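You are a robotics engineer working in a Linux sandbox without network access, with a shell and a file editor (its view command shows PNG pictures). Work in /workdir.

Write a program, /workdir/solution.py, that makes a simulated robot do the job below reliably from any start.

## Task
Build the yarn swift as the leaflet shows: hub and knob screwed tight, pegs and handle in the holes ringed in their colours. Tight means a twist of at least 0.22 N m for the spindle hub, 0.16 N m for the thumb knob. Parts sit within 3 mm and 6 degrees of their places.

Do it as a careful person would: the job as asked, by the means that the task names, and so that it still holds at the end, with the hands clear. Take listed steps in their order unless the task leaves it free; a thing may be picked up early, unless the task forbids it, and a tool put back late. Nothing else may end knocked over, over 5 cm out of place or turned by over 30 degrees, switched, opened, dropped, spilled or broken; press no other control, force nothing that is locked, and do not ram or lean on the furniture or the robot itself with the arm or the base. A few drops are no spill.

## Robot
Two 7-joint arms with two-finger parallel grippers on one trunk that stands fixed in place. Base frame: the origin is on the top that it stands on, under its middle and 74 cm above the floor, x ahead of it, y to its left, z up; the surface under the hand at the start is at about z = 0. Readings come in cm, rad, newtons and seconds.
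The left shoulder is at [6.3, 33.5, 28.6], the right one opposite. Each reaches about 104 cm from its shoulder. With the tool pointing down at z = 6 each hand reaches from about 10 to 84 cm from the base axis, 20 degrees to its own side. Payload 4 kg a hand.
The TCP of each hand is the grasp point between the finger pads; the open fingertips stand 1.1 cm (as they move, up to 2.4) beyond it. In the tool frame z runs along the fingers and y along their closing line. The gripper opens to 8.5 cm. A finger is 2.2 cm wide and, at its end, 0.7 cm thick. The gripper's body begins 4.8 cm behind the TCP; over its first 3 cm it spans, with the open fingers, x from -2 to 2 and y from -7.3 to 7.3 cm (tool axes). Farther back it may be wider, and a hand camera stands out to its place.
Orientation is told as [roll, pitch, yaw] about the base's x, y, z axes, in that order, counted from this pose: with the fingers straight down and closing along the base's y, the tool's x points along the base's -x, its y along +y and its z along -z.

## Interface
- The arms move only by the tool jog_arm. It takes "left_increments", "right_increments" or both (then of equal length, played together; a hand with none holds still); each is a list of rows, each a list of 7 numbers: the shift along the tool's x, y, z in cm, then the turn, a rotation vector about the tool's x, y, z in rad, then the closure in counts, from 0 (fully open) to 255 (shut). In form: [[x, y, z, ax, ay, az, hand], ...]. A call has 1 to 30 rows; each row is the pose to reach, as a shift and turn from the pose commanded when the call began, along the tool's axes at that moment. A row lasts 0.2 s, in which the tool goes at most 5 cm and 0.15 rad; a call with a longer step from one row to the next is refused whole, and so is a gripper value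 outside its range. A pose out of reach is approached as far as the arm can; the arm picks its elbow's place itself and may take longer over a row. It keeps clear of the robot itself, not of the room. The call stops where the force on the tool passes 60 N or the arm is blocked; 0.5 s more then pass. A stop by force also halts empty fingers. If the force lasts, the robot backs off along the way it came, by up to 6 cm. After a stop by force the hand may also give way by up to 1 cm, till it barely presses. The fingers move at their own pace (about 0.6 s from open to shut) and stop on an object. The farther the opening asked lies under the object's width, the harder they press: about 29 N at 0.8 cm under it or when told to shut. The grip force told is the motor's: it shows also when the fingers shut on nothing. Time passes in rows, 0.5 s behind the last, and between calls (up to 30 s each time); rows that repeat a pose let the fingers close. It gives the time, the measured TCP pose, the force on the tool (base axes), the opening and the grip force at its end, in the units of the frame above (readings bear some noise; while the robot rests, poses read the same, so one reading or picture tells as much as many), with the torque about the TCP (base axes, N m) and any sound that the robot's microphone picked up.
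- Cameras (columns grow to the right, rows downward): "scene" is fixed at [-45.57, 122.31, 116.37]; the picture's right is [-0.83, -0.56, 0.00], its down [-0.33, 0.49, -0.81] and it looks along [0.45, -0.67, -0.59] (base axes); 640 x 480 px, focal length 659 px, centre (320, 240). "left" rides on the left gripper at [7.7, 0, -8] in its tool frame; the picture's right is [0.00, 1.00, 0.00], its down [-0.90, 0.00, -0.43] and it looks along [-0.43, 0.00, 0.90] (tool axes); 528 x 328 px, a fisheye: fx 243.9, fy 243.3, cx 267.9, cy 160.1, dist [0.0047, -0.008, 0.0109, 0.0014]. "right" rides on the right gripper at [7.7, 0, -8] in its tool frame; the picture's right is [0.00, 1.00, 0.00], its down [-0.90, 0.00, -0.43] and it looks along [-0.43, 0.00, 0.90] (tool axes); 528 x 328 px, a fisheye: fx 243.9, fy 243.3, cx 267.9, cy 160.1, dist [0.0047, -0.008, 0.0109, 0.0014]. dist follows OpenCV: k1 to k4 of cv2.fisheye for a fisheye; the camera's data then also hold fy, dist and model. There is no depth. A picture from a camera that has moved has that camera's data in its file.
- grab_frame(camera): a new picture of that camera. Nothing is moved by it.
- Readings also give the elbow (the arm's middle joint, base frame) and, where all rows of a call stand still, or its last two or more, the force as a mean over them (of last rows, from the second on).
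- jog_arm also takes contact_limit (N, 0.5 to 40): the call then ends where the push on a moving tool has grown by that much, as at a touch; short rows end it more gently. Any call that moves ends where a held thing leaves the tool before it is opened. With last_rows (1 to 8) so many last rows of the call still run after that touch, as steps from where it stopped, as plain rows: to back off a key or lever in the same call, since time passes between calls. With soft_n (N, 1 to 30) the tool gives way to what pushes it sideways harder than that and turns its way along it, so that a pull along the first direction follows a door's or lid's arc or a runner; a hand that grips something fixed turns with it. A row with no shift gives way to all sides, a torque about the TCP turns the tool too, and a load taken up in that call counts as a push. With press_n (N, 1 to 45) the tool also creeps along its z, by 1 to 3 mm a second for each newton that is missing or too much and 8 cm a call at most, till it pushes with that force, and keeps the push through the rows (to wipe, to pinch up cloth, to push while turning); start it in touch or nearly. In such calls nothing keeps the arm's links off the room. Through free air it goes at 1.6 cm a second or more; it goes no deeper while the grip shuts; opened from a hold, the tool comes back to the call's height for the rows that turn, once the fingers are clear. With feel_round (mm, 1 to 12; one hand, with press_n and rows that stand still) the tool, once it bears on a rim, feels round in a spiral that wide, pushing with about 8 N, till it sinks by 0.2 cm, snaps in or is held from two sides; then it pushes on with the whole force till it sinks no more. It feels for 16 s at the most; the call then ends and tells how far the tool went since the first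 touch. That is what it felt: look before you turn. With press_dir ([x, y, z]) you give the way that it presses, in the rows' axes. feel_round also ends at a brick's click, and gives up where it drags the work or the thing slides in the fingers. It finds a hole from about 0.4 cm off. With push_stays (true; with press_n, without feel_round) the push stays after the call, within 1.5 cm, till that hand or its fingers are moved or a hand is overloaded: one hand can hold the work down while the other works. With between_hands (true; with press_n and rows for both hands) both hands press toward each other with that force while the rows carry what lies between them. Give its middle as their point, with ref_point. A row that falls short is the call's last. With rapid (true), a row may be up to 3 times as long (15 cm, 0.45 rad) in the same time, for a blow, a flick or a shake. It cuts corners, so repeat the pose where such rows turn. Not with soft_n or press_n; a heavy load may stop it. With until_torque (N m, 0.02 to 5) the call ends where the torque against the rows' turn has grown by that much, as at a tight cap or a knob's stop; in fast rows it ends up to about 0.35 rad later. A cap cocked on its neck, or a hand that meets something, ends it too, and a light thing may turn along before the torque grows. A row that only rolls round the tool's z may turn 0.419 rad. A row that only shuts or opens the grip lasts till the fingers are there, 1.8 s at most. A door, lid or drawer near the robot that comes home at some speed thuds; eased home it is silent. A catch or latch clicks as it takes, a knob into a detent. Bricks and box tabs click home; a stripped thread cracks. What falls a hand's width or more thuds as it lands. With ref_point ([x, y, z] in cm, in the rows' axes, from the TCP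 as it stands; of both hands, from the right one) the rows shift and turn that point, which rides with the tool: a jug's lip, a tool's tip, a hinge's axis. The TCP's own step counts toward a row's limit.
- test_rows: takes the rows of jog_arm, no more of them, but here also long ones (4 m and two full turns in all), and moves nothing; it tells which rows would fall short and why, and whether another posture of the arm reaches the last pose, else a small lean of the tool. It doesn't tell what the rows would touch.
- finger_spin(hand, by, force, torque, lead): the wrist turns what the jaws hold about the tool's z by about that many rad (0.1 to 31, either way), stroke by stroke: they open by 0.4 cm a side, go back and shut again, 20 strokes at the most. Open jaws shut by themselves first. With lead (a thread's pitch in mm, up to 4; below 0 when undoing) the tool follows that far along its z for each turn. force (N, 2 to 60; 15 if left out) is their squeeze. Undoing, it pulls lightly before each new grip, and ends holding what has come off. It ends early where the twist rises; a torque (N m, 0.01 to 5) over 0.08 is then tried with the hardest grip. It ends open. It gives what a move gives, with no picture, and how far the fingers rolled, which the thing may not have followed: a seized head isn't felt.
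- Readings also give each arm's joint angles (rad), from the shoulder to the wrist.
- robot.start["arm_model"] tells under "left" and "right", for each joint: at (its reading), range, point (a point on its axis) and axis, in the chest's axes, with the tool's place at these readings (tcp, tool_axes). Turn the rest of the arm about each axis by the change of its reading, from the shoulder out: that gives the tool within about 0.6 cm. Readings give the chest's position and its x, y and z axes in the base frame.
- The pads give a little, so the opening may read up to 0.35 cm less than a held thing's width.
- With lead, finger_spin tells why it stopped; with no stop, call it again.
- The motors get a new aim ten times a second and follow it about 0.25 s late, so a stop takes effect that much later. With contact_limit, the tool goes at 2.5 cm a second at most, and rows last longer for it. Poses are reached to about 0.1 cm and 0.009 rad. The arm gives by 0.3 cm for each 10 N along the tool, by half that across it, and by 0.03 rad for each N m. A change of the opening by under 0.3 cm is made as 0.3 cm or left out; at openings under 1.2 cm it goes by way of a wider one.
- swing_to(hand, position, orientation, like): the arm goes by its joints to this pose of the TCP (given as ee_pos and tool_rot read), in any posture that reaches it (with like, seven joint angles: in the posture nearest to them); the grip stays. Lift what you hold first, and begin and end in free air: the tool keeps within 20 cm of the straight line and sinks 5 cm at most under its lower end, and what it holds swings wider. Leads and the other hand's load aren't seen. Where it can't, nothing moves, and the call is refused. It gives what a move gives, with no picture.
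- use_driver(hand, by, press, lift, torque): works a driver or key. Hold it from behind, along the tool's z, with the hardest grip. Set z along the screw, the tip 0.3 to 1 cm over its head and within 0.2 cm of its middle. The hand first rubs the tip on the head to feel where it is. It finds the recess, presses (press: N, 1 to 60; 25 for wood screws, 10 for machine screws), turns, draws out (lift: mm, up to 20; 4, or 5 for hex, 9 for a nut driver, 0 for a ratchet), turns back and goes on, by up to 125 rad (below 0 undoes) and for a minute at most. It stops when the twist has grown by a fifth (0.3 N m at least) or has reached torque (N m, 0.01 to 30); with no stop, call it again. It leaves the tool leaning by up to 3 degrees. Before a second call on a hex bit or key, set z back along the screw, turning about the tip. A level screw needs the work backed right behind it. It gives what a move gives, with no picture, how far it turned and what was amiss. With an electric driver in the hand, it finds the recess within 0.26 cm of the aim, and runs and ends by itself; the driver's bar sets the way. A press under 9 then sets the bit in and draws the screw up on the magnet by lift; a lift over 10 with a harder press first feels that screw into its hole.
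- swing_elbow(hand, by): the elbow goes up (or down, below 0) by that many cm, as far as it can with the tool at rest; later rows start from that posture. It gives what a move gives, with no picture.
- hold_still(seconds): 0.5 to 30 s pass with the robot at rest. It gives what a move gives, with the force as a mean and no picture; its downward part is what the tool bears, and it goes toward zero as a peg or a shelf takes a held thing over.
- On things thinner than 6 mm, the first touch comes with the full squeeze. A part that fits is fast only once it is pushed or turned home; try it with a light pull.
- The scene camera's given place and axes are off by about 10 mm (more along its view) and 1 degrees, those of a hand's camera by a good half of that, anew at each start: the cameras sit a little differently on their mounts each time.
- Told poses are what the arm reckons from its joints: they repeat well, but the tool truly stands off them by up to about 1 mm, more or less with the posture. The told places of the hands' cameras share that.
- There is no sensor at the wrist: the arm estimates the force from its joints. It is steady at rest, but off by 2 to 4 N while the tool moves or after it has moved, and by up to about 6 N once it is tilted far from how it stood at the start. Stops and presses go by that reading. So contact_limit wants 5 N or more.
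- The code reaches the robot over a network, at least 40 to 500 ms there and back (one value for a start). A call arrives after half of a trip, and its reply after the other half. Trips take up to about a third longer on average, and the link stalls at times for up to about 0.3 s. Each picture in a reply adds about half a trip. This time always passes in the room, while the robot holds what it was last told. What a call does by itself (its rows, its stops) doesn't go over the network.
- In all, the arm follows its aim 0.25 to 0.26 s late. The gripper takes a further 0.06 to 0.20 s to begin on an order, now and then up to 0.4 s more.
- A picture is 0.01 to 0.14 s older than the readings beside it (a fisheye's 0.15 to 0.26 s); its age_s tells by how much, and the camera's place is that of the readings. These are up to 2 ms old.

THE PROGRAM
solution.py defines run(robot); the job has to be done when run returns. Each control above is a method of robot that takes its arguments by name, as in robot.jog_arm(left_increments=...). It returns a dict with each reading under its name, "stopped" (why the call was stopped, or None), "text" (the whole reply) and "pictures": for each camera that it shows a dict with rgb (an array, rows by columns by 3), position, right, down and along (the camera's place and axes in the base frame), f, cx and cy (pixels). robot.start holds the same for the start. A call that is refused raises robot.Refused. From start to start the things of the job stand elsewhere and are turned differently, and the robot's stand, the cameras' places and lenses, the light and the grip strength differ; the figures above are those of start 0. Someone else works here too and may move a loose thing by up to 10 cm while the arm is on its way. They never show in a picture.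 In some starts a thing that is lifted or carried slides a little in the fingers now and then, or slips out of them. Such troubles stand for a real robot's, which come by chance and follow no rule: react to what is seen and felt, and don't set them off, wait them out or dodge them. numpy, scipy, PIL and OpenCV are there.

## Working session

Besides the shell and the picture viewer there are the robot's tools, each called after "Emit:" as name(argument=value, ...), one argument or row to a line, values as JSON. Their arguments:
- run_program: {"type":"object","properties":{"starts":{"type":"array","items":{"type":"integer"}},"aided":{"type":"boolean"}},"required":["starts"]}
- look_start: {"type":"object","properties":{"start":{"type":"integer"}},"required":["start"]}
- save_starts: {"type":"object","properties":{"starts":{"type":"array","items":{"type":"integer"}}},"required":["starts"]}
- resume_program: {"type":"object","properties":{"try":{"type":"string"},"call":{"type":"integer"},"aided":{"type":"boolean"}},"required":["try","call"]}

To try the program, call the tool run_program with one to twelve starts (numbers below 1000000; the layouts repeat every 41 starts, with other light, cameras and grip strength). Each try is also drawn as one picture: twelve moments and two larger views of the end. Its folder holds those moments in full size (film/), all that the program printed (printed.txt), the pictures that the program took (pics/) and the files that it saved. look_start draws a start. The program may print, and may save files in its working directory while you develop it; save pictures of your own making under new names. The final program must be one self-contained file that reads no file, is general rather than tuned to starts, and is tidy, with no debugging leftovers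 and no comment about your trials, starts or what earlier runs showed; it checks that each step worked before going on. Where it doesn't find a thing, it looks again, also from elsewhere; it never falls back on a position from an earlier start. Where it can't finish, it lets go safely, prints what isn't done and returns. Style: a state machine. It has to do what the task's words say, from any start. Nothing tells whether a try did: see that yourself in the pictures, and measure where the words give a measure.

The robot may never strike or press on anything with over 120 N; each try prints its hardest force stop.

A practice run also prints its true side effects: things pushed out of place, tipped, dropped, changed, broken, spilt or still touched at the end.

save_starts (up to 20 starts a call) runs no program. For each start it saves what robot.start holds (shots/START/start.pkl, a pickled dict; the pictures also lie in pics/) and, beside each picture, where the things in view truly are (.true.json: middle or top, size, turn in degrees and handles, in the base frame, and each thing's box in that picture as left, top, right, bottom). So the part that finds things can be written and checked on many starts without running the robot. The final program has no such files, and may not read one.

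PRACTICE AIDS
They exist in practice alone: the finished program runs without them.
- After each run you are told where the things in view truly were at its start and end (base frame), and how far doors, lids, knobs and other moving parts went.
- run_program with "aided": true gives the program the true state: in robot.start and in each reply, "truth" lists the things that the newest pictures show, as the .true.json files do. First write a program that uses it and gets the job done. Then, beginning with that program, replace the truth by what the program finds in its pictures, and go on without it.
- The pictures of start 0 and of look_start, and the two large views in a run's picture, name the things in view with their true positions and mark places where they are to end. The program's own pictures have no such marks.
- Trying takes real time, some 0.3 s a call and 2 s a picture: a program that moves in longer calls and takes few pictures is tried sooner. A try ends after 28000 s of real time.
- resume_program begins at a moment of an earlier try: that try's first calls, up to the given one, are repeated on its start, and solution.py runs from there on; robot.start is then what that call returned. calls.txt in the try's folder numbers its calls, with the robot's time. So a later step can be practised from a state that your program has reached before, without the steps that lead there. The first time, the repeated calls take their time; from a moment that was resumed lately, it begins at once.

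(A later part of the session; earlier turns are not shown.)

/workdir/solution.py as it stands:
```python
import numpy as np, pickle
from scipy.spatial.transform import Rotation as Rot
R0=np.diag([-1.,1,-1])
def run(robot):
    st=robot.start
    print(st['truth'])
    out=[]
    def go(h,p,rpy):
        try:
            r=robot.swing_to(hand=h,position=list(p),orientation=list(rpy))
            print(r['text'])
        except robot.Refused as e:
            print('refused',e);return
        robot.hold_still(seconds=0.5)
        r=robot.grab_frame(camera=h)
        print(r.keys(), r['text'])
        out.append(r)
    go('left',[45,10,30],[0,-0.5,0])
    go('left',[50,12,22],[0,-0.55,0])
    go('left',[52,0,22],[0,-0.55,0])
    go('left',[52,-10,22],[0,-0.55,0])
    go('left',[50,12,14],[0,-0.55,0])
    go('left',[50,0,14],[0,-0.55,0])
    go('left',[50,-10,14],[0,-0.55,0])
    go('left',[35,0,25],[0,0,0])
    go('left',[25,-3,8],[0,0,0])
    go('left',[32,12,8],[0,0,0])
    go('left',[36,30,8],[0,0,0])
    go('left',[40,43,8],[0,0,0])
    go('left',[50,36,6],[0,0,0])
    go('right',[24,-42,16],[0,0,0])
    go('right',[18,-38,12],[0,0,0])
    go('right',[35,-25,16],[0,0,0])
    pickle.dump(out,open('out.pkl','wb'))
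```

View /workdir/dev/l.png

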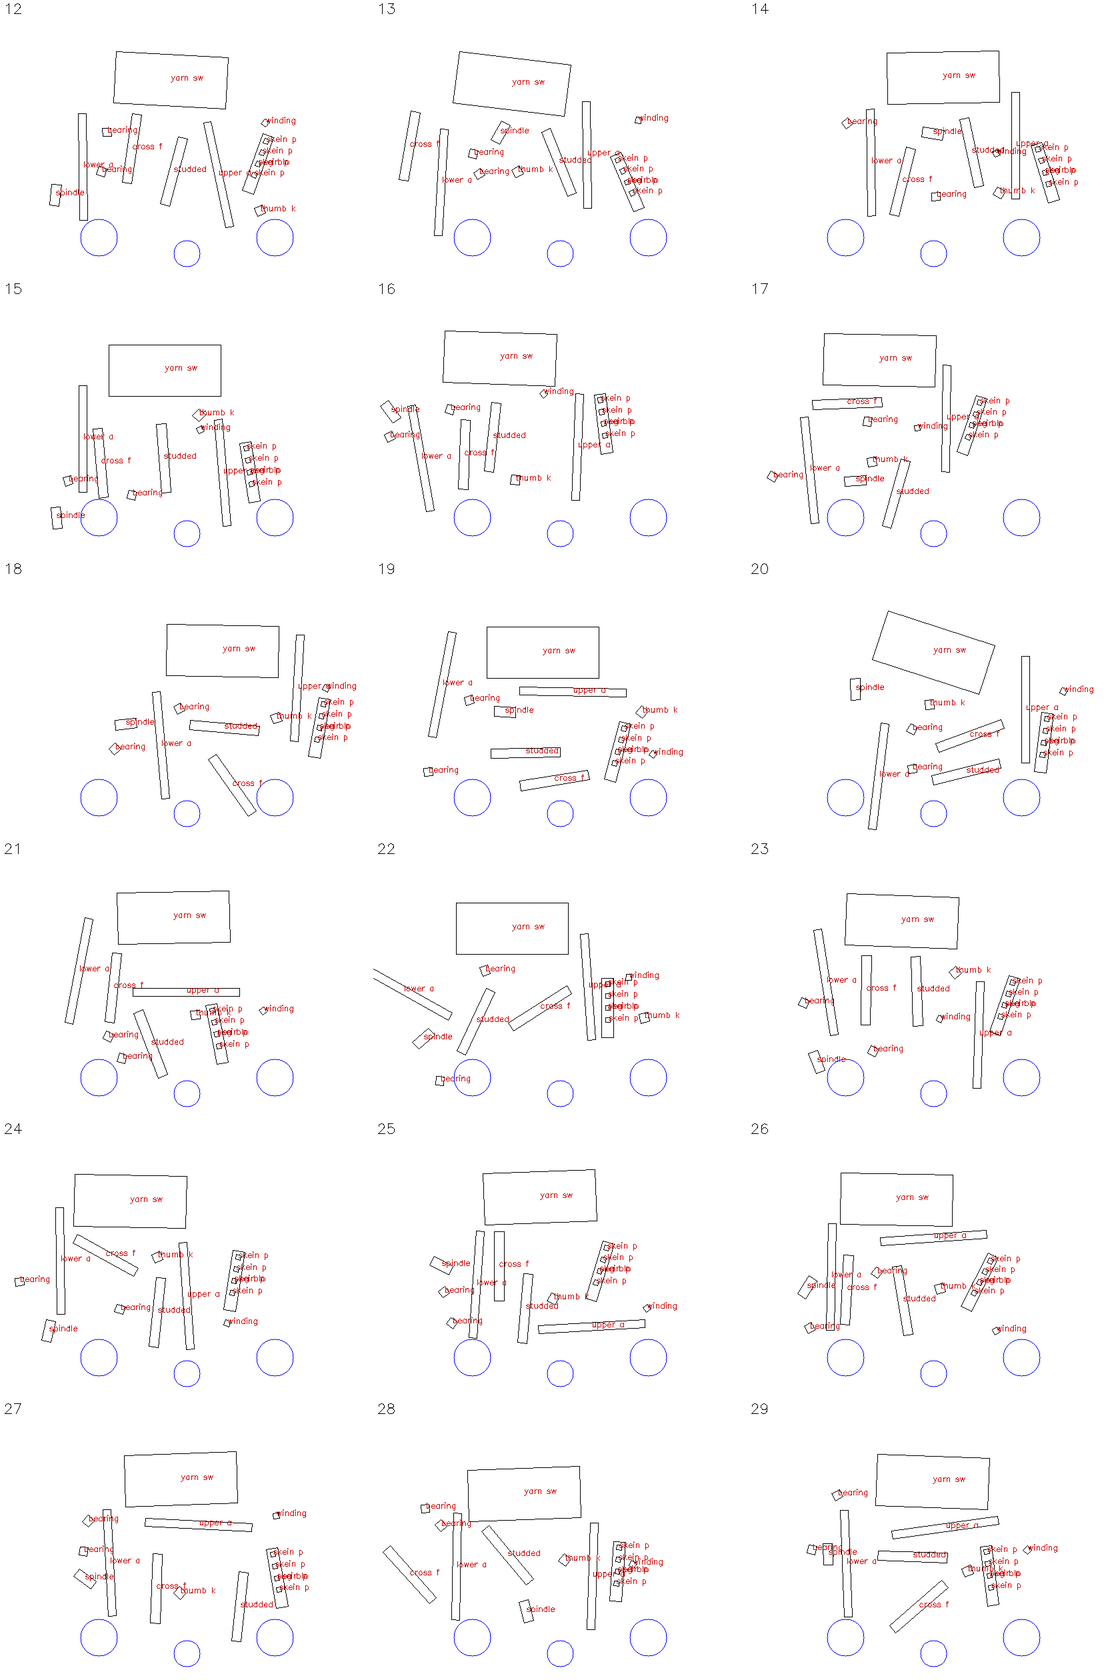

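Emit:
run_program(
  starts=[0],
  aided=true,
)

```text
start 0: the program ran to its end; ended at 71 s after 46 calls; force stops 0; side effects: none; picture: runs/003_start0/film.png
truly, at the start (base frame, cm): studded foot bar middle [25.3, -2.8, 2.1], turned -14.0 degrees; cross foot bar middle [31.9, 12.0, 1.4], turned -162.0 degrees; bearing ring middle [50.9, 36.4, 0.4], turned 87.0 degrees; bearing ring middle [17.7, 36.9, 0.4], turned 12.0 degrees; lower arm middle [35.7, 29.6, 1.1], turned 179.0 degrees; upper arm middle [28.6, -20.1, 1.1], turned -16.0 degrees; skein peg middle [28.7, -31.2, 5.8], turned 2.0 degrees; skein peg middle [33.2, -31.1, 5.8], turned 2.0 degrees; skein peg middle [37.7, -30.9, 5.8], turned 2.0 degrees; skein peg middle [42.2, -30.8, 5.8], turned 2.0 degrees; winding handle middle [17.9, -33.0, 2.7], turned 123.0 degrees; spindle hub middle [40.5, 43.2, 1.8], turned 40.0 degrees; thumb knob middle [24.0, -41.6, 1.2], turned 84.0 degrees; yarn swift leaflet middle [65.6, 1.3, 13.3], turned -87.0 degrees; peg block middle [33.2, -31.1, 1.2], turned -88.0 degrees
truly, at the end (base frame, cm): studded foot bar middle [25.3, -2.8, 2.1], turned -14.0 degrees; cross foot bar middle [31.9, 12.0, 1.4], turned -162.0 degrees; bearing ring middle [50.9, 36.4, 0.4], turned 87.0 degrees; bearing ring middle [17.7, 36.9, 0.4], turned 12.0 degrees; lower arm middle [35.7, 29.6, 1.1], turned 179.0 degrees; upper arm middle [28.6, -20.1, 1.1], turned -16.0 degrees; skein peg middle [28.7, -31.2, 5.8], turned 2.0 degrees; skein peg middle [33.2, -31.1, 5.8], turned 2.0 degrees; skein peg middle [37.7, -30.9, 5.8], turned 2.0 degrees; skein peg middle [42.2, -30.8, 5.8], turned 2.0 degrees; winding handle middle [17.9, -33.0, 2.7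], turned 123.0 degrees; spindle hub middle [40.5, 43.2, 1.8], turned 40.0 degrees; thumb knob middle [24.0, -41.6, 1.2], turned 84.0 degrees; peg block middle [33.2, -31.1, 1.2], turned -88.0 degrees; yarn swift leaflet middle [65.6, 1.3, 13.3], turned -87.0 degrees
elbow: [13.8, -30.21, 69.81]
chest position: [0.01, -0.0, 28.57]
chest axes: [[1.0, 0.0, 0.0], [0.0, 1.0, 0.0], [0.0, 0.0, 1.0]]
dict_keys(['stopped', 'text', 'taken', 'truth', 'pictures']) taken
time_s: 55.6
left_ee_pos: [50.0, 35.99, 5.97]
left_tool_rot: [0.0, 0.002, -0.003]
left_ft_force: [-0.5, 1.4, -0.3]
left_torque: [-0.24, -0.07, 0.14]
left_width: 8.53
left_gripper_force: 0.0
left_joint angles: [-0.668, 0.916, -0.991, 1.831, 0.948, 0.956, 2.388]
left_elbow: [31.42, 54.11, 54.61]
right_ee_pos: [41.18, -44.62, 33.0]
right_tool_rot: [0.0, -0.002, 0.0]
right_ft_force: [-0.1, -0.1, -0.2]
right_torque: [0.02, -0.01, 0.01]
right_width: 8.53
right_gripper_force: 0.1
right_joint angles: [0.438, 0.187, 0.927, 1.646, -0.152, 1.384, -2.634]
right_elbow: [13.8, -30.21, 69.81]
chest position: [0.01, -0.0, 28.57]
chest axes: [[1.0, -0.0001, 0.0], [0.0001, 1.0, 0.0], [0.0, 0.0, 1.0]]
dict_keys(['stopped', 'text', 'taken', 'truth', 'pictures']) taken
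time_s: 61.1
left_ee_pos: [49.98, 36.02, 5.99]
left_tool_rot: [0.0, 0.0, -0.003]
left_ft_force: [-0.5, 1.4, -0.3]
left_torque: [-0.26, -0.07, 0.14]
left_width: 8.53
left_gripper_force: 0.0
left_joint angles: [-0.67, 0.916, -0.991, 1.833, 0.948, 0.955, 2.388]
left_elbow: [31.4, 54.2, 54.6]
right_ee_pos: [24.04, -41.98, 15.98]
right_tool_rot: [0.003, 0.002, -0.001]
right_ft_force: [0.3, -0.2, -0.3]
right_torque: [-0.07, 0.11, -0.02]
right_width: 8.53
right_gripper_force: 0.2
right_joint angles: [-0.216, -0.016, 0.255, 2.442, 0.003, 0.719, -2.676]
right_elbow: [5.39, -33.4, 70.7]
chest position: [0.01, -0.0, 28.57]
chest axes: [[1.0, 0.0, 0.0], [0.0, 1.0, 0.0], [0.0, 0.0, 1.0]]
dict_keys(['stopped', 'text', 'taken', 'truth', 'pictures']) taken
refused it found no way there; nothing moved
time_s: 68.6
left_ee_pos: [49.98, 36.03, 5.99]
left_tool_rot: [0.0, 0.0, -0.003]
left_ft_force: [-0.4, 1.4, -0.2]
left_torque: [-0.28, -0.05, 0.14]
left_width: 8.53
left_gripper_force: 0.0
left_joint angles: [-0.67, 0.916, -0.991, 1.833, 0.948, 0.955, 2.388]
left_elbow: [31.4, 54.2, 54.6]
right_ee_pos: [35.01, -25.01, 16.04]
right_tool_rot: [-0.002, 0.002, 0.004]
right_ft_force: [0.5, -0.9, 0.6]
right_torque: [-0.06, -0.12, 0.03]
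right_width: 8.53
right_gripper_force: 0.1
right_joint angles: [1.295, 0.456, 1.384, 2.208, -0.569, 0.929, -2.702]
right_elbow: [12.2, -14.9, 66.1]
chest position: [0.01, -0.0, 28.57]
chest axes: [[1.0, 0.0, 0.0], [0.0, 1.0, 0.0], [0.0, 0.0, 1.0]]
dict_keys(['stopped', 'text', 'taken', 'truth', 'pictures']) taken
```

```bash
cd /workdir; ls runs runs/003_start0 runs/003_start0/pics; head -c 3000 runs/003_start0/printed.txt; head -20 runs/003_start0/calls.txt; python3 -c "
import pickle,numpy as np,cv2
from PIL import Image
o=pickle.load(open('runs/003_start0/out.pkl','rb'))
ims=[list(r['pictures'].values())[0]['rgb'] for r in o]
print(len(ims),[ (list(r['pictures'])) for r in o][:2])
a=[cv2.resize(i[::-1,::-1],None,fx=1.7,fy=1.7,interpolation=cv2.INTER_CUBIC) for i in ims[1:7]]
Image.fromarray(np.vstack([np.hstack(a[i:i+2]) for i in (0,2,4)])).save('dev/a.png')
a=[cv2.resize(i,None,fx=1.7,fy=1.7,interpolation=cv2.INTER_CUBIC) for i in ims[7:15]]
while len(a)<8:a.append(a[0]*0)
Image.fromarray(np.vstack([np.hstack(a[i:i+2]) for i in (0,2,4,6)])).save('dev/b.png')
"
```

```text
runs:
003_start0

runs/003_start0:
calls.txt
film
film.png
out.pkl
pics
printed.txt
solution.py

runs/003_start0/pics:
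000_left.json
000_left.png
000_right.json
000_right.png
000_scene.json
000_scene.png
004_left.json
004_left.png
007_left.json
007_left.png
011_left.json
011_left.png
015_left.json
015_left.png
019_left.json
019_left.png
022_left.json
022_left.png
026_left.json
026_left.png
030_left.json
030_left.png
033_left.json
033_left.png
037_left.json
037_left.png
041_left.json
041_left.png
044_left.json
044_left.png
048_left.json
048_left.png
052_right.json
052_right.png
057_right.json
057_right.png
[{'name': 'studded foot bar', 'centre': [25.3, -2.8, 2.1], 'size': [26.0, 3.6, 4.1], 'yaw': -14.0, 'tilt': 0, 'foot_top_z': [0.0, 4.1]}, {'name': 'cross foot bar', 'centre': [31.9, 12.0, 1.4], 'size': [26.0, 3.6, 2.7], 'yaw': -162.0, 'tilt': 0, 'foot_top_z': [0.0, 2.7]}, {'name': 'bearing ring', 'centre': [50.9, 36.4, 0.4], 'size': [3.2, 3.0, 0.8], 'yaw': 87.0, 'tilt': 0, 'foot_top_z': [0.0, 0.8]}, {'name': 'bearing ring', 'centre': [17.7, 36.9, 0.4], 'size': [3.2, 3.0, 0.8], 'yaw': 12.0, 'tilt': 0, 'foot_top_z': [0.0, 0.8]}, {'name': 'lower arm', 'centre': [35.7, 29.6, 1.1], 'size': [40.0, 3.0, 2.2], 'yaw': 179.0, 'tilt': 0, 'foot_top_z': [0.0, 2.2]}, {'name': 'upper arm', 'centre': [28.6, -20.1, 1.1], 'size': [40.0, 3.0, 2.2], 'yaw': -16.0, 'tilt': 0, 'foot_top_z': [0.0, 2.2]}, {'name': 'skein peg', 'centre': [28.7, -31.2, 5.8], 'size': [1.8, 1.8, 9.4], 'yaw': 2.0, 'tilt': 0, 'foot_top_z': [1.1, 10.5]}, {'name': 'skein peg', 'centre': [33.2, -31.1, 5.8], 'size': [1.8, 1.8, 9.4], 'yaw': 2.0, 'tilt': 0, 'foot_top_z': [1.1, 10.5]}, {'name': 'skein peg', 'centre': [37.7, -30.9, 5.8], 'size': [1.8, 1.8, 9.4], 'yaw': 2.0, 'tilt': 0, 'foot_top_z': [1.1, 10.5]}, {'name': 'skein peg', 'centre': [42.2, -30.8, 5.8], 'size': [1.8, 1.8, 9.4], 'yaw': 2.0, 'tilt': 0, 'foot_top_z': [1.1, 10.5]}, {'name':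 'winding handle', 'centre': [17.9, -33.0, 2.7], 'size': [2.2, 2.2, 5.3], 'yaw': 123.0, 'tilt': 0, 'foot_top_z': [0.0, 5.3]}, {'name': 'spindle hub', 'centre': [40.5, 43.2, 1.8], 'size': [3.6, 3.6, 8.0], 'yaw': 40.0, 'tilt': 90, 'foot_top_z': [0.0, 3.6]}, {'name': 'thumb knob', 'centre': [24.0, -41.6, 1.2], 'size': [3.4, 3.4, 2.3], 'yaw': 84.0, 'tilt': 0, 'foot_top_z': [0.0, 2.3]}, {'name': 'yarn swift leaflet', 'centre': [65.6, 1.3, 13.3], 'size': [42.0, 19.3, 26.5], 'yaw': -87.0, 'tilt': 0, 'foot_top_z': [0.0, 26.5]}, {'name': 'peg block', 'centre': [33.2, -31.1, 1.2], 'size': [4.4, 22.4, 2.4], 'yaw': -88.0, 'tilt': 0, 'foot_top_z': [0.0, 2.4]}]
time_s: 3.6
left_ee_pos: [44.94, 10.05, 30.02]
left_tool_rot: [0.003, -0.496, 0.002]
left_ft_force: [0.0, -0.9, 0.8]
left_torque: [0.33, -0.12, 0.05]
left_width: 8.53
left_gripper_force: 0.0
left_joint angles: [0.625, 0.122, -0.147, 1.88, 0.492, 0.834, 2.094]
left_elbow: [10.4, 30.51, 70.39]
right_ee_pos: [41.19, -44.6, 33.0]
right_tool_rot: [0.0, 0.0, 0.0]
right_ft_force: [0.0, -0.1, -0.2]
right_torque: [0.01, -0.01, 0.0]
right_width: 8.53
right_gripper_force: 0.0
right_joint angles: [0.44, 0.187, 0.927, 1.646, -0.152, 1.384, -2.634]
right_elbow: [13.8, -30.21, 69.81]
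chest position: [0.01, -0.0, 28.57]
chest axes: [[1.0, 0.0, 0.0], [0.0, 1.0, 0.0], [0.0, 0.0, 1.0]]
dict_keys(['stopped', 'text', 'taken', 'truth', 'pictures']) taken
time_s: 7.6
left_ee_pos: [50.03, 12.02, 21.98]
left_tool_rot: [0.002, -0.551, 0.0]
left_ft_force: [-1.4, -2.5, 0.5]
left_torque: [0.34, -0.23, 0.16]
left_width: 8.53
left_gripper_force: 0.1
left_joint angles: [0.602, 0.274, -0.052, 2.018, 0.738, 0.515, 1.901]
left_elbow: [15.6, 27.0, 69.071 3.6 s swing_to
2 5.0 s hold_still
3 5.4 s grab_frame
4 7.6 s swing_to
5 9.0 s hold_still
6 9.4 s grab_frame
7 11.6 s swing_to
8 13.0 s hold_still
9 13.5 s grab_frame
10 15.5 s swing_to
11 16.9 s hold_still
12 17.4 s grab_frame
13 20.7 s swing_to
14 22.1 s hold_still
15 22.5 s grab_frame
16 24.6 s swing_to
17 26.0 s hold_still
18 26.3 s grab_frame
19 28.4 s swing_to
20 29.8 s hold_still
15 [['left'], ['left']]
```

View /workdir/dev/a.png

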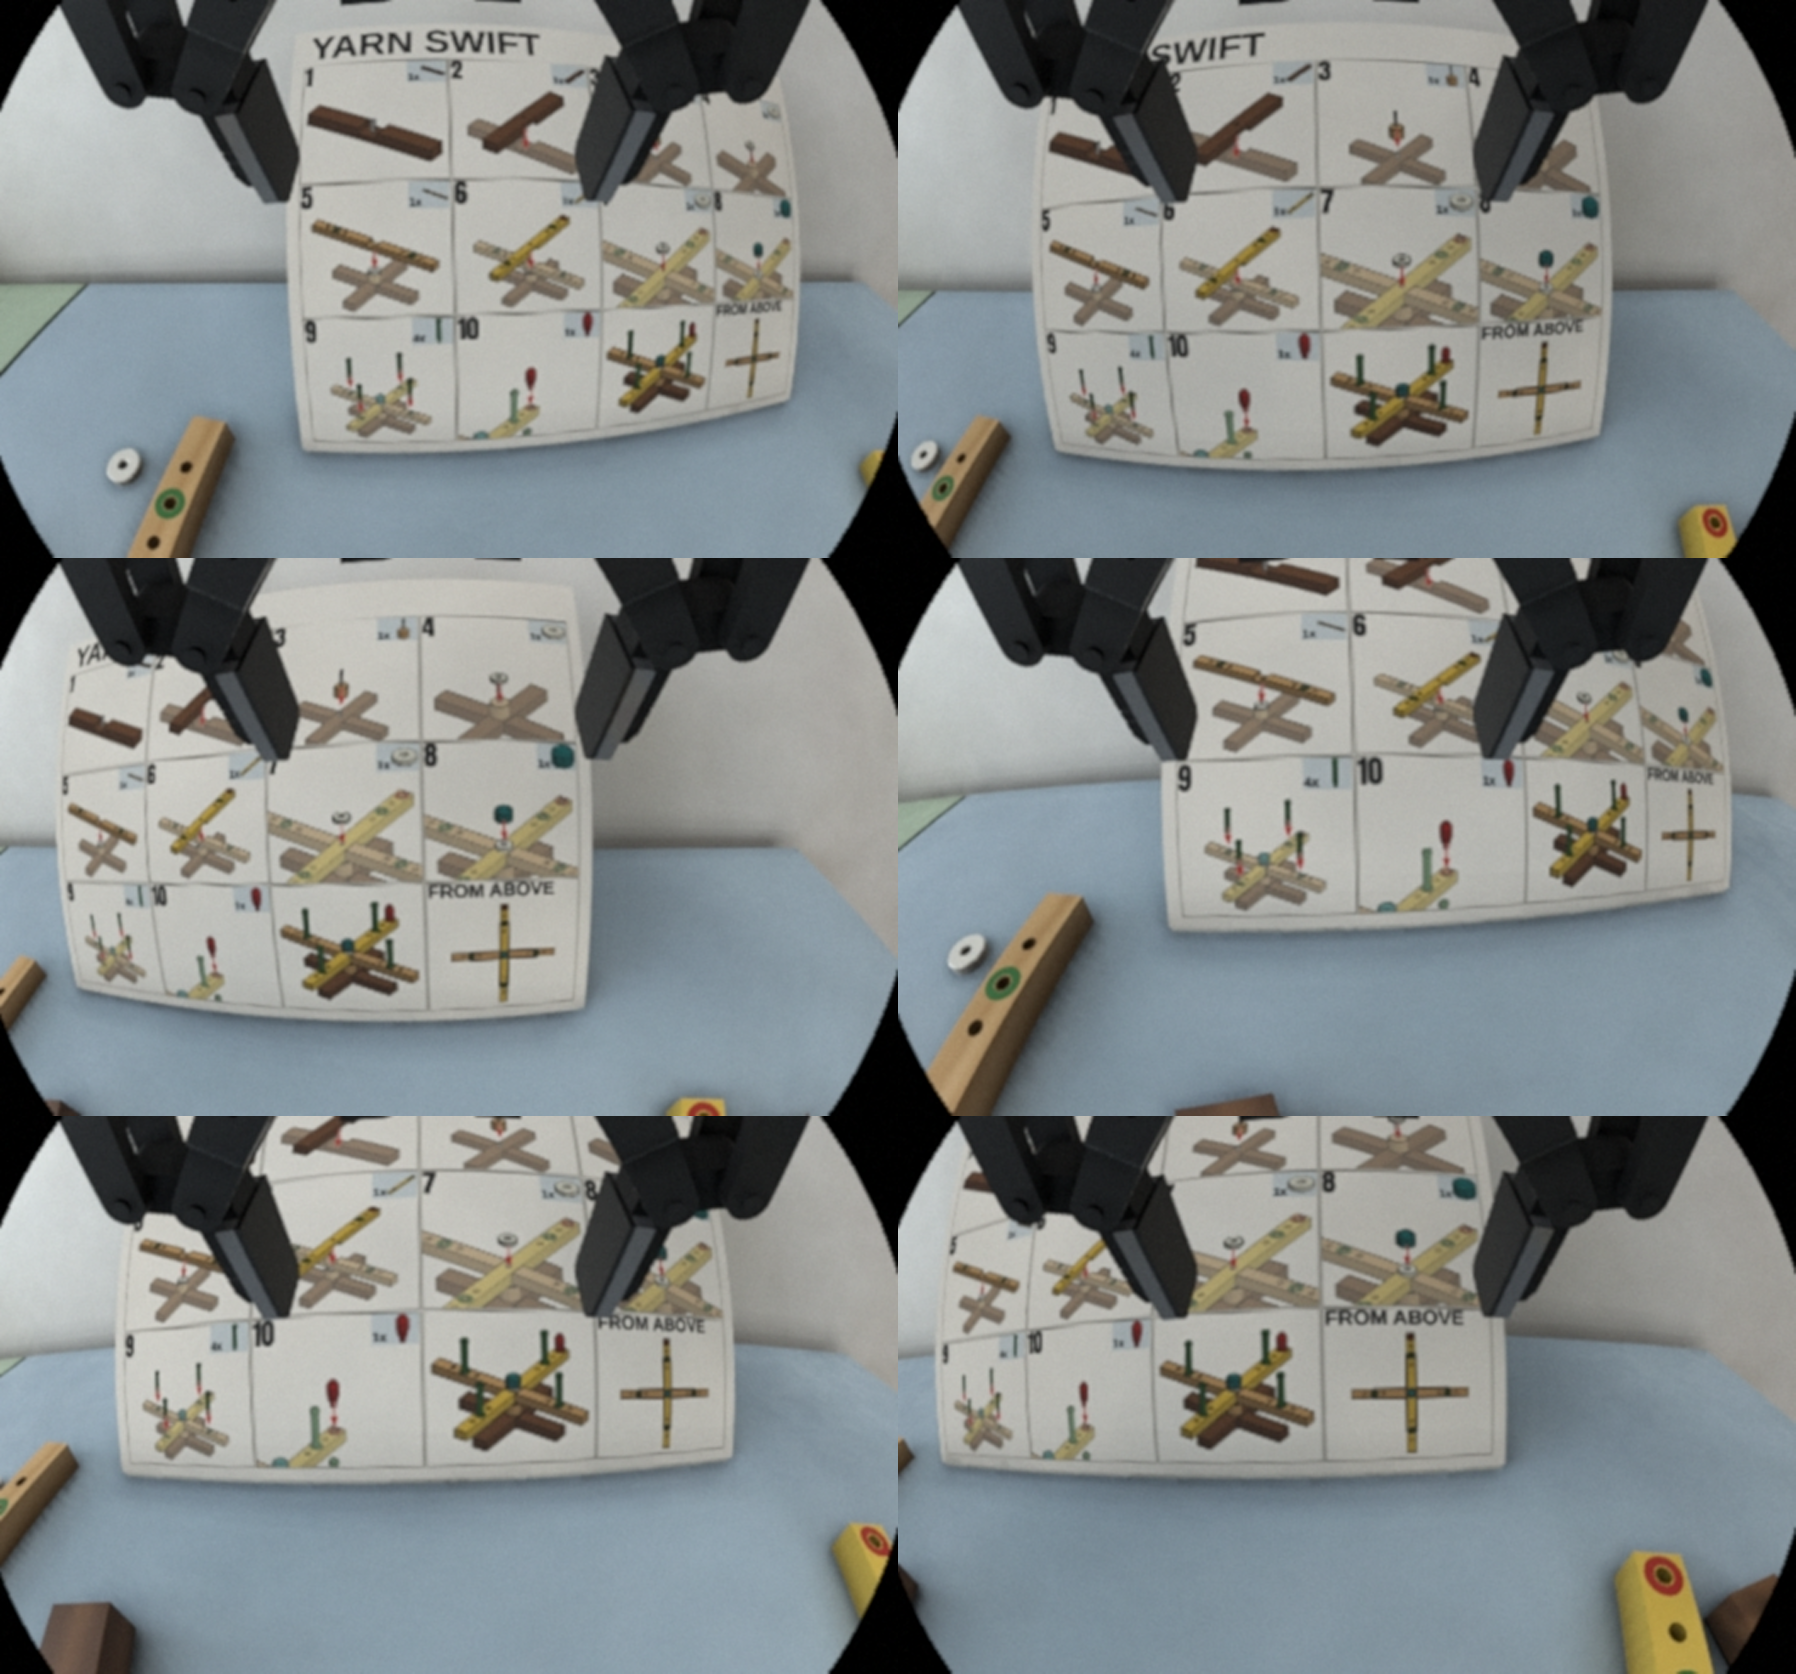

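View /workdir/dev/b.png

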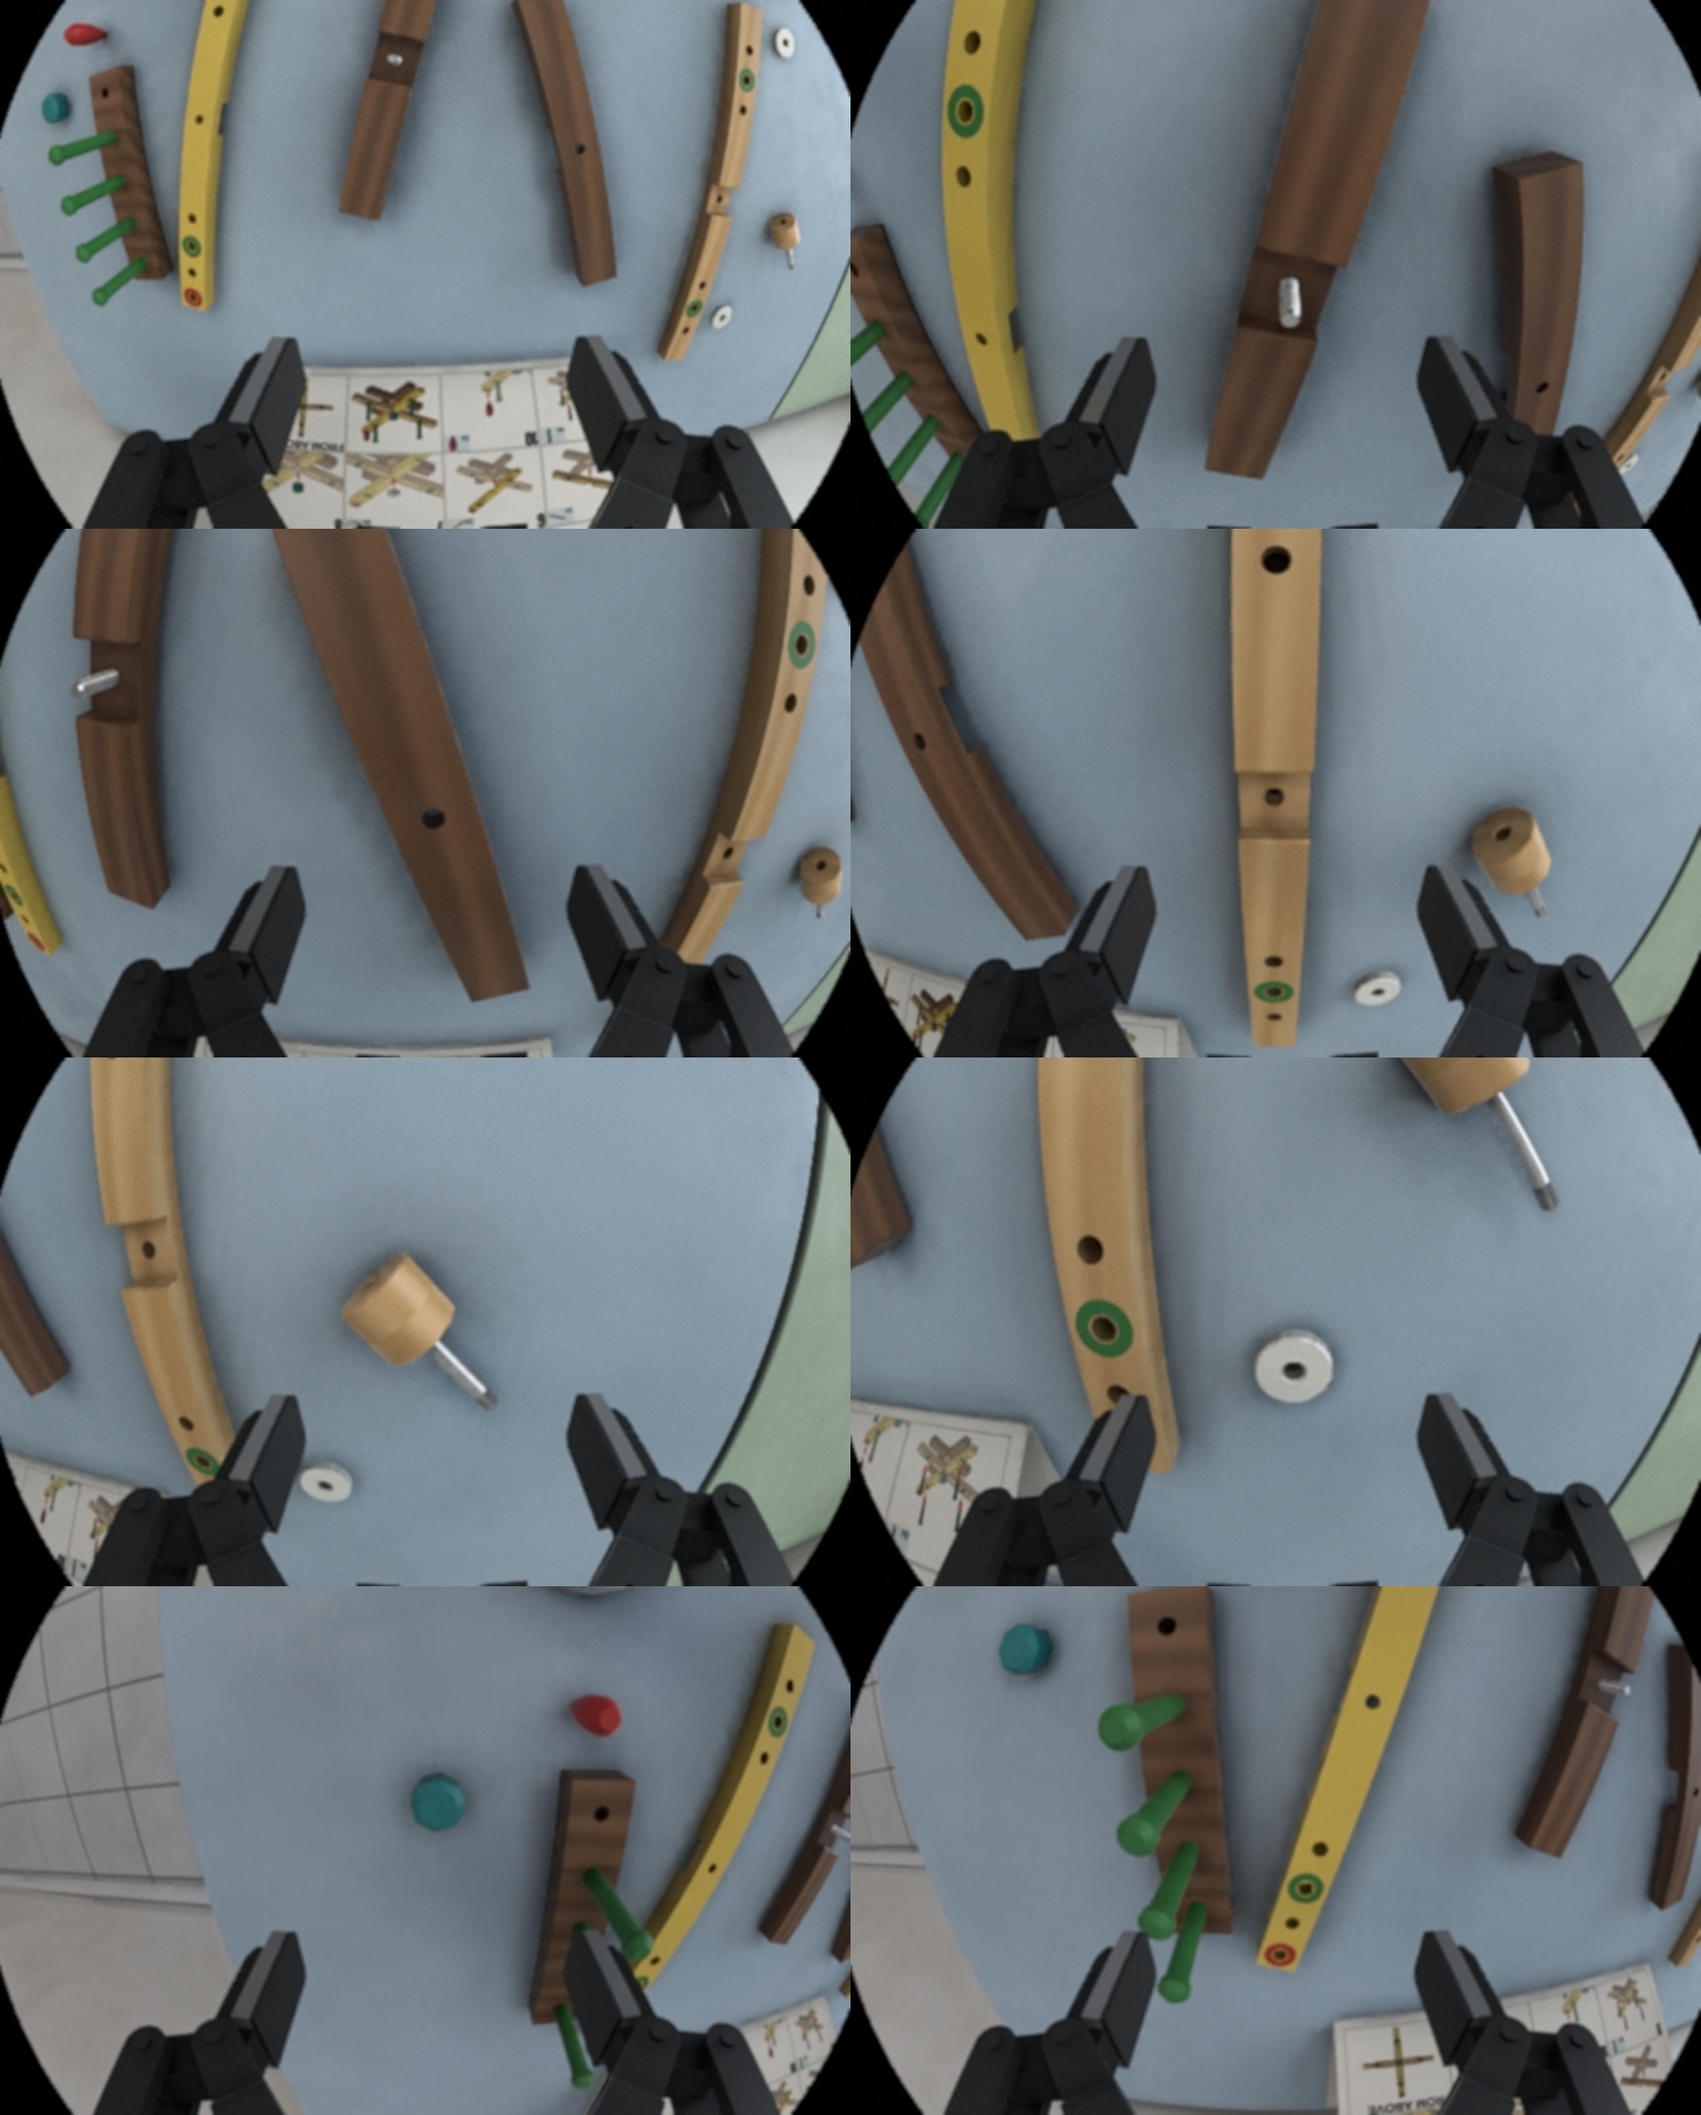

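```bash
cd /workdir; cat > dev/xlib.py <<'E'
import numpy as np, pickle, time
from scipy.spatial.transform import Rotation as Rot
R0=np.diag([-1.,1,-1])
np.set_printoptions(precision=3,suppress=True,linewidth=200)
def Rz(a): return Rot.from_rotvec([0,0,a]).as_matrix()
def Ry(a): return Rot.from_rotvec([0,a,0]).as_matrix()
def Rx(a): return Rot.from_rotvec([a,0,0]).as_matrix()
def TR(yaw,pitch=0,roll=0): return Rz(np.radians(yaw))@Ry(np.radians(pitch))@Rx(np.radians(roll))@R0
class X:
    def __init__(s,robot):
        s.r=robot; s.st=dict(robot.start); s.g={'left':0,'right':0}; s.out=[]; s.truth={}
        s.upd(robot.start)
    def upd(s,r):
        s.st.update(r)
        if r.get('truth'):
            s.truth=r['truth']
        return r
    def pose(s,h):
        return np.array(s.st[h+'_ee_pos']),Rot.from_euler('xyz',s.st[h+'_tool_rot']).as_matrix()@R0
    def show(s,h,tag=''):
        st=s.st
        print(f"{tag} t={st['time_s']} {h} p={st[h+'_ee_pos']} r={st[h+'_tool_rot']} F={st[h+'_ft_force']} T={st[h+'_torque']} w={st[h+'_width']} gf={st[h+'_gripper_force']} q={st[h+'_joint angles']} stop={st['stopped']}")
        extra=[l for l in st['text'].split('\n') if not l.startswith(('time_s','left_','right_','chest'))]
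        if extra: print('     ',extra)
    def rows(s,h,p,R=None,step=4.,astep=0.13,hold=0):
        p0,Rc=s.pose(h)
        if R is None: R=Rc
        d=Rc.T@(np.array(p,float)-p0); w=Rot.from_matrix(Rc.T@R).as_rotvec()
        n=max(1,int(np.ceil(max(np.linalg.norm(d)/step,np.linalg.norm(w)/astep))))
        return [list(map(float,np.r_[d*min(1,k/n),w*min(1,k/n)]))+[s.g[h]] for k in range(1,n+1+hold)]
    def jog(s,h,rows,**kw):
        return s.upd(s.r.jog_arm(**{h+'_increments':rows},**kw))
    def move(s,h,p,R=None,step=4.,hold=0,**kw):
        while True:
            rows=s.rows(h,p,R,step,hold=hold)
            r=s.jog(h,rows[:30],**kw)
            if len(rows)<=30 or r['stopped']: break
        if r['stopped']: s.show(h,'STOPPED')
        return r
    def grip(s,h,c,n=1):
        s.g[h]=int(c)
        return s.jog(h,[[0,0,0,0,0,0,int(c)]]*n)
    def swing(s,h,p,R,like=None):
        kw={} if like is None else {'like':list(like)}
        try:
            return s.upd(s.r.swing_to(hand=h,position=list(map(float,p)),orientation=list(map(float,Rot.from_matrix(R@R0).as_euler('xyz'))),**kw))
        except s.r.Refused as e:
            print('refused',p,e)
    def pic(s,h,tag=''):
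        r=s.r.grab_frame(camera=h); s.truth=r.get('truth')
        p=dict(r['pictures'][h]); p['tag']=tag; p['truth']=s.truth; p['st']={k:v for k,v in s.st.items() if k not in('pictures','arm_model')}; p['hand']=h
        s.out.append(p); return p
    def save(s): pickle.dump(s.out,open('out.pkl','wb'))
    def find(s,name): return [t for t in s.truth if t['name']==name]
E
cat > dev/e1.py <<'E'
def run(robot):
    x=X(robot)
    t=time.time()
    r=x.move('left',[40,15,32],TR(-60)); print(time.time()-t, r.keys(), {k:type(v) for k,v in r['pictures'].items()}); print(r['text'])
    r=robot.test_rows(left_increments=[[0,0,20,0,0,0,0],[0,0,20,0,0,3,0],[0,0,20,0,0,6,0],[50,0,0,0,0,6,0]]); print(r)
    r=robot.test_rows(left_increments=[[0,0,20,0,0,0,0],[0,0,20,0,0,-3,0]]); print(r)
    x.move('left',[36,8,32],TR(-90)); x.show('left')
    x.move('right',[36,-18,22],TR(90,-64.5)); x.show('right')
    x.pic('right')
    p=x.out[-1]; print(p['position'],p['along'])
    x.move('right',[36,-10,28],TR(90,-64.5)); x.show('right')
    x.pic('right')
    x.move('left',[36,8,32],TR(-180)); x.show('left')
    for c in (0,40,80,120,160,200,230,255):
        x.grip('left',c); x.show('left',str(c)); x.pic('right'); x.pic('left')
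    x.grip('left',0)
    # positioning accuracy
    for k in range(8):
        tgt=np.array([36,8,32])+np.random.RandomState(k).randn(3)*(0.1 if k%2 else 2)
        x.move('left',tgt,TR(-180)); print(x.pose('left')[0]-tgt, x.st['left_tool_rot'],x.st['left_ft_force'])
        x.upd(robot.hold_still(seconds=1)); print('   ',x.pose('left')[0]-tgt, x.st['left_tool_rot'],x.st['left_ft_force'])
    x.move('right',[36,-35,35],TR(90,0)); x.show('right')
    # side views of the parts with the camera on the far side, tool leaning
    x.move('right',[30,-50,25],TR(90,0)); x.show('right')
    x.move('right',[30,-47,10],TR(110,-35)); x.show('right'); x.pic('right')
    x.move('right',[33,-42,8],TR(90,-35)); x.show('right'); x.pic('right')
    x.move('right',[33,-45,25],TR(90,0))
    print(time.time()-t)
    x.save()
E
cat dev/xlib.py dev/e1.py > solution.py
```

```text
(no output)
```

Emit:
run_program(
  starts=[0],
  aided=true,
)

```text
start 0: the program ran to its end; ended at 74 s after 57 calls; force stops 0; side effects: none; picture: runs/004_start0/film.png
truly, at the start (base frame, cm): studded foot bar middle [25.3, -2.8, 2.1], turned -14.0 degrees; cross foot bar middle [31.9, 12.0, 1.4], turned -162.0 degrees; bearing ring middle [50.9, 36.4, 0.4], turned 87.0 degrees; bearing ring middle [17.7, 36.9, 0.4], turned 12.0 degrees; lower arm middle [35.7, 29.6, 1.1], turned 179.0 degrees; upper arm middle [28.6, -20.1, 1.1], turned -16.0 degrees; skein peg middle [28.7, -31.2, 5.8], turned 2.0 degrees; skein peg middle [33.2, -31.1, 5.8], turned 2.0 degrees; skein peg middle [37.7, -30.9, 5.8], turned 2.0 degrees; skein peg middle [42.2, -30.8, 5.8], turned 2.0 degrees; winding handle middle [17.9, -33.0, 2.7], turned 123.0 degrees; spindle hub middle [40.5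, 43.2, 1.8], turned 40.0 degrees; thumb knob middle [24.0, -41.6, 1.2], turned 84.0 degrees; yarn swift leaflet middle [65.6, 1.3, 13.3], turned -87.0 degrees; peg block middle [33.2, -31.1, 1.2], turned -88.0 degrees
truly, at the end (base frame, cm): studded foot bar middle [25.3, -2.8, 2.1], turned -14.0 degrees; cross foot bar middle [31.9, 12.0, 1.4], turned -162.0 degrees; bearing ring middle [50.9, 36.4, 0.4], turned 87.0 degrees; bearing ring middle [17.7, 36.9, 0.4], turned 12.0 degrees; lower arm middle [35.7, 29.6, 1.1], turned 179.0 degrees; upper arm middle [28.6, -20.1, 1.1], turned -16.0 degrees; skein peg middle [28.7, -31.2, 5.8], turned 2.0 degrees; skein peg middle [33.2, -31.1, 5.8], turned 2.0 degrees; skein peg middle [37.7, -30.9, 5.8], turned 2.0 degrees; skein peg middle [42.2, -30.8, 5.8], turned 2.0 degrees; winding handle middle [17.9, -33.0, 2.7], turned 123.0 degrees; spindle hub middle [40.5, 43.2, 1.8], turned 40.0 degrees; thumb knob middle [24.0, -41.6, 1.2], turned 84.0 degrees; peg block middle [33.2, -31.1, 1.2], turned -88.0 degrees; yarn swift leaflet middle [65.6, 1.3, 13.3], turned -87.0 degrees
02] w=0.88 gf=0.0 q=[0.0, 1.105, -2.103, 1.567, 1.038, 2.049, 3.06] stop=None
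      ["left joints allow a turn about the tool's z of: [0.0, -6.283]"]
255 t=33.2 left p=[35.87, 7.93, 31.89] r=[-0.003, 0.005, -1.747] F=[-0.3, 1.4, -1.4] T=[-0.2, -0.06, -0.02] w=0.0 gf=23.6 q=[0.0, 1.105, -2.103, 1.567, 1.038, 2.049, 3.06] stop=None
      ["left joints allow a turn about the tool's z of: [0.0, -6.283]"]
[-3.748 -0.82  -2.117] [0.002, -0.002, -1.756] [0.1, 0.7, -0.5]
    [-3.718 -0.85  -2.127] [0.002, -0.002, -1.756] [-0.3, 0.4, -0.6]
[-0.422 -0.049 -0.107] [0.002, -0.002, -1.756] [0.2, 0.2, 0.4]
    [-0.422 -0.049 -0.107] [0.002, -0.002, -1.756] [0.2, 0.2, 0.4]
[0.424 0.013 4.022] [0.002, -0.002, -1.765] [-0.2, 0.7, -0.2]
    [0.424 0.013 4.022] [0.002, -0.002, -1.765] [-0.3, 0.8, -0.2]
[-0.589 -0.154 -0.26 ] [0.002, -0.002, -1.773] [-0.7, 1.5, -0.8]
    [-0.589 -0.144 -0.27 ] [0.002, -0.002, -1.773] [-0.7, 1.5, -0.9]
[-0.651 -1.03   1.632] [0.002, -0.002, -1.773] [-1.1, 0.5, -0.6]
    [-0.631 -1.03   1.622] [0.002, -0.002, -1.773] [-1.2, 0.5, -0.6]
[-0.704 -0.087 -0.613] [0.002, -0.001, -1.782] [0.4, 1.8, 1.1]
    [-0.694 -0.087 -0.613] [0.002, -0.001, -1.782] [0.5, 1.8, 1.1]
[-0.046 -1.518 -0.876] [0.007, -0.009, -1.782] [-0.9, 1.5, -0.6]
    [-0.046 -1.528 -0.866] [0.007, -0.009, -1.782] [-0.9, 1.6, -0.5]
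[-0.959 -0.083 -0.423] [0.007, -0.009, -1.791] [-0.9, 1.1, 0.7]
    [-0.949 -0.073 -0.423] [0.007, -0.009, -1.791] [-0.9, 1.0, 0.7]
 t=63.3 right p=[36.01, -35.04, 35.09] r=[-0.002, -0.009, 1.564] F=[0.1, 0.0, 0.4] T=[-0.13, -0.07, -0.13] w=8.53 gf=0.0 q=[0.274, -0.037, 0.34, 1.754, 0.005, 1.421, -1.511] stop=None
      ["right joints allow a turn about the tool's z of: [1.396, -4.538]"]
 t=65.9 right p=[30.03, -50.0, 25.08] r=[0.002, 0.01, 1.578] F=[0.9, 0.2, -1.1] T=[-0.06, 0.16, -0.05] w=8.53 gf=0.1 q=[-0.007, 0.023, 0.625, 2.035, -0.005, 1.084, -0.932] stop=None
      ["right joints allow a turn about the tool's z of: [2.094, -3.84]"]
 t=68.1 right p=[30.02, -47.01, 9.99] r=[0.0, -0.609, 1.918] F=[1.1, -2.9, 2.1] T=[-0.07, 0.11, -0.05] w=8.53 gf=0.0 q=[-0.55, 0.679, 0.363, 1.916, -0.431, 1.225, -0.035] stop=None
      ["right joints allow a turn about the tool's z of: [3.84, -4.887]"]
 t=70.9 right p=[32.91, -42.06, 8.03] r=[0.0, -0.62, 1.573] F=[0.5, -1.9, 0.5] T=[0.01, 0.09, 0.11] w=8.53 gf=0.1 q=[-0.539, 0.668, 0.349, 2.087, -0.691, 1.07, -0.154] stop=None
      ["right joints allow a turn about the tool's z of: [3.491, -5.411]"]
85.61243629455566
```

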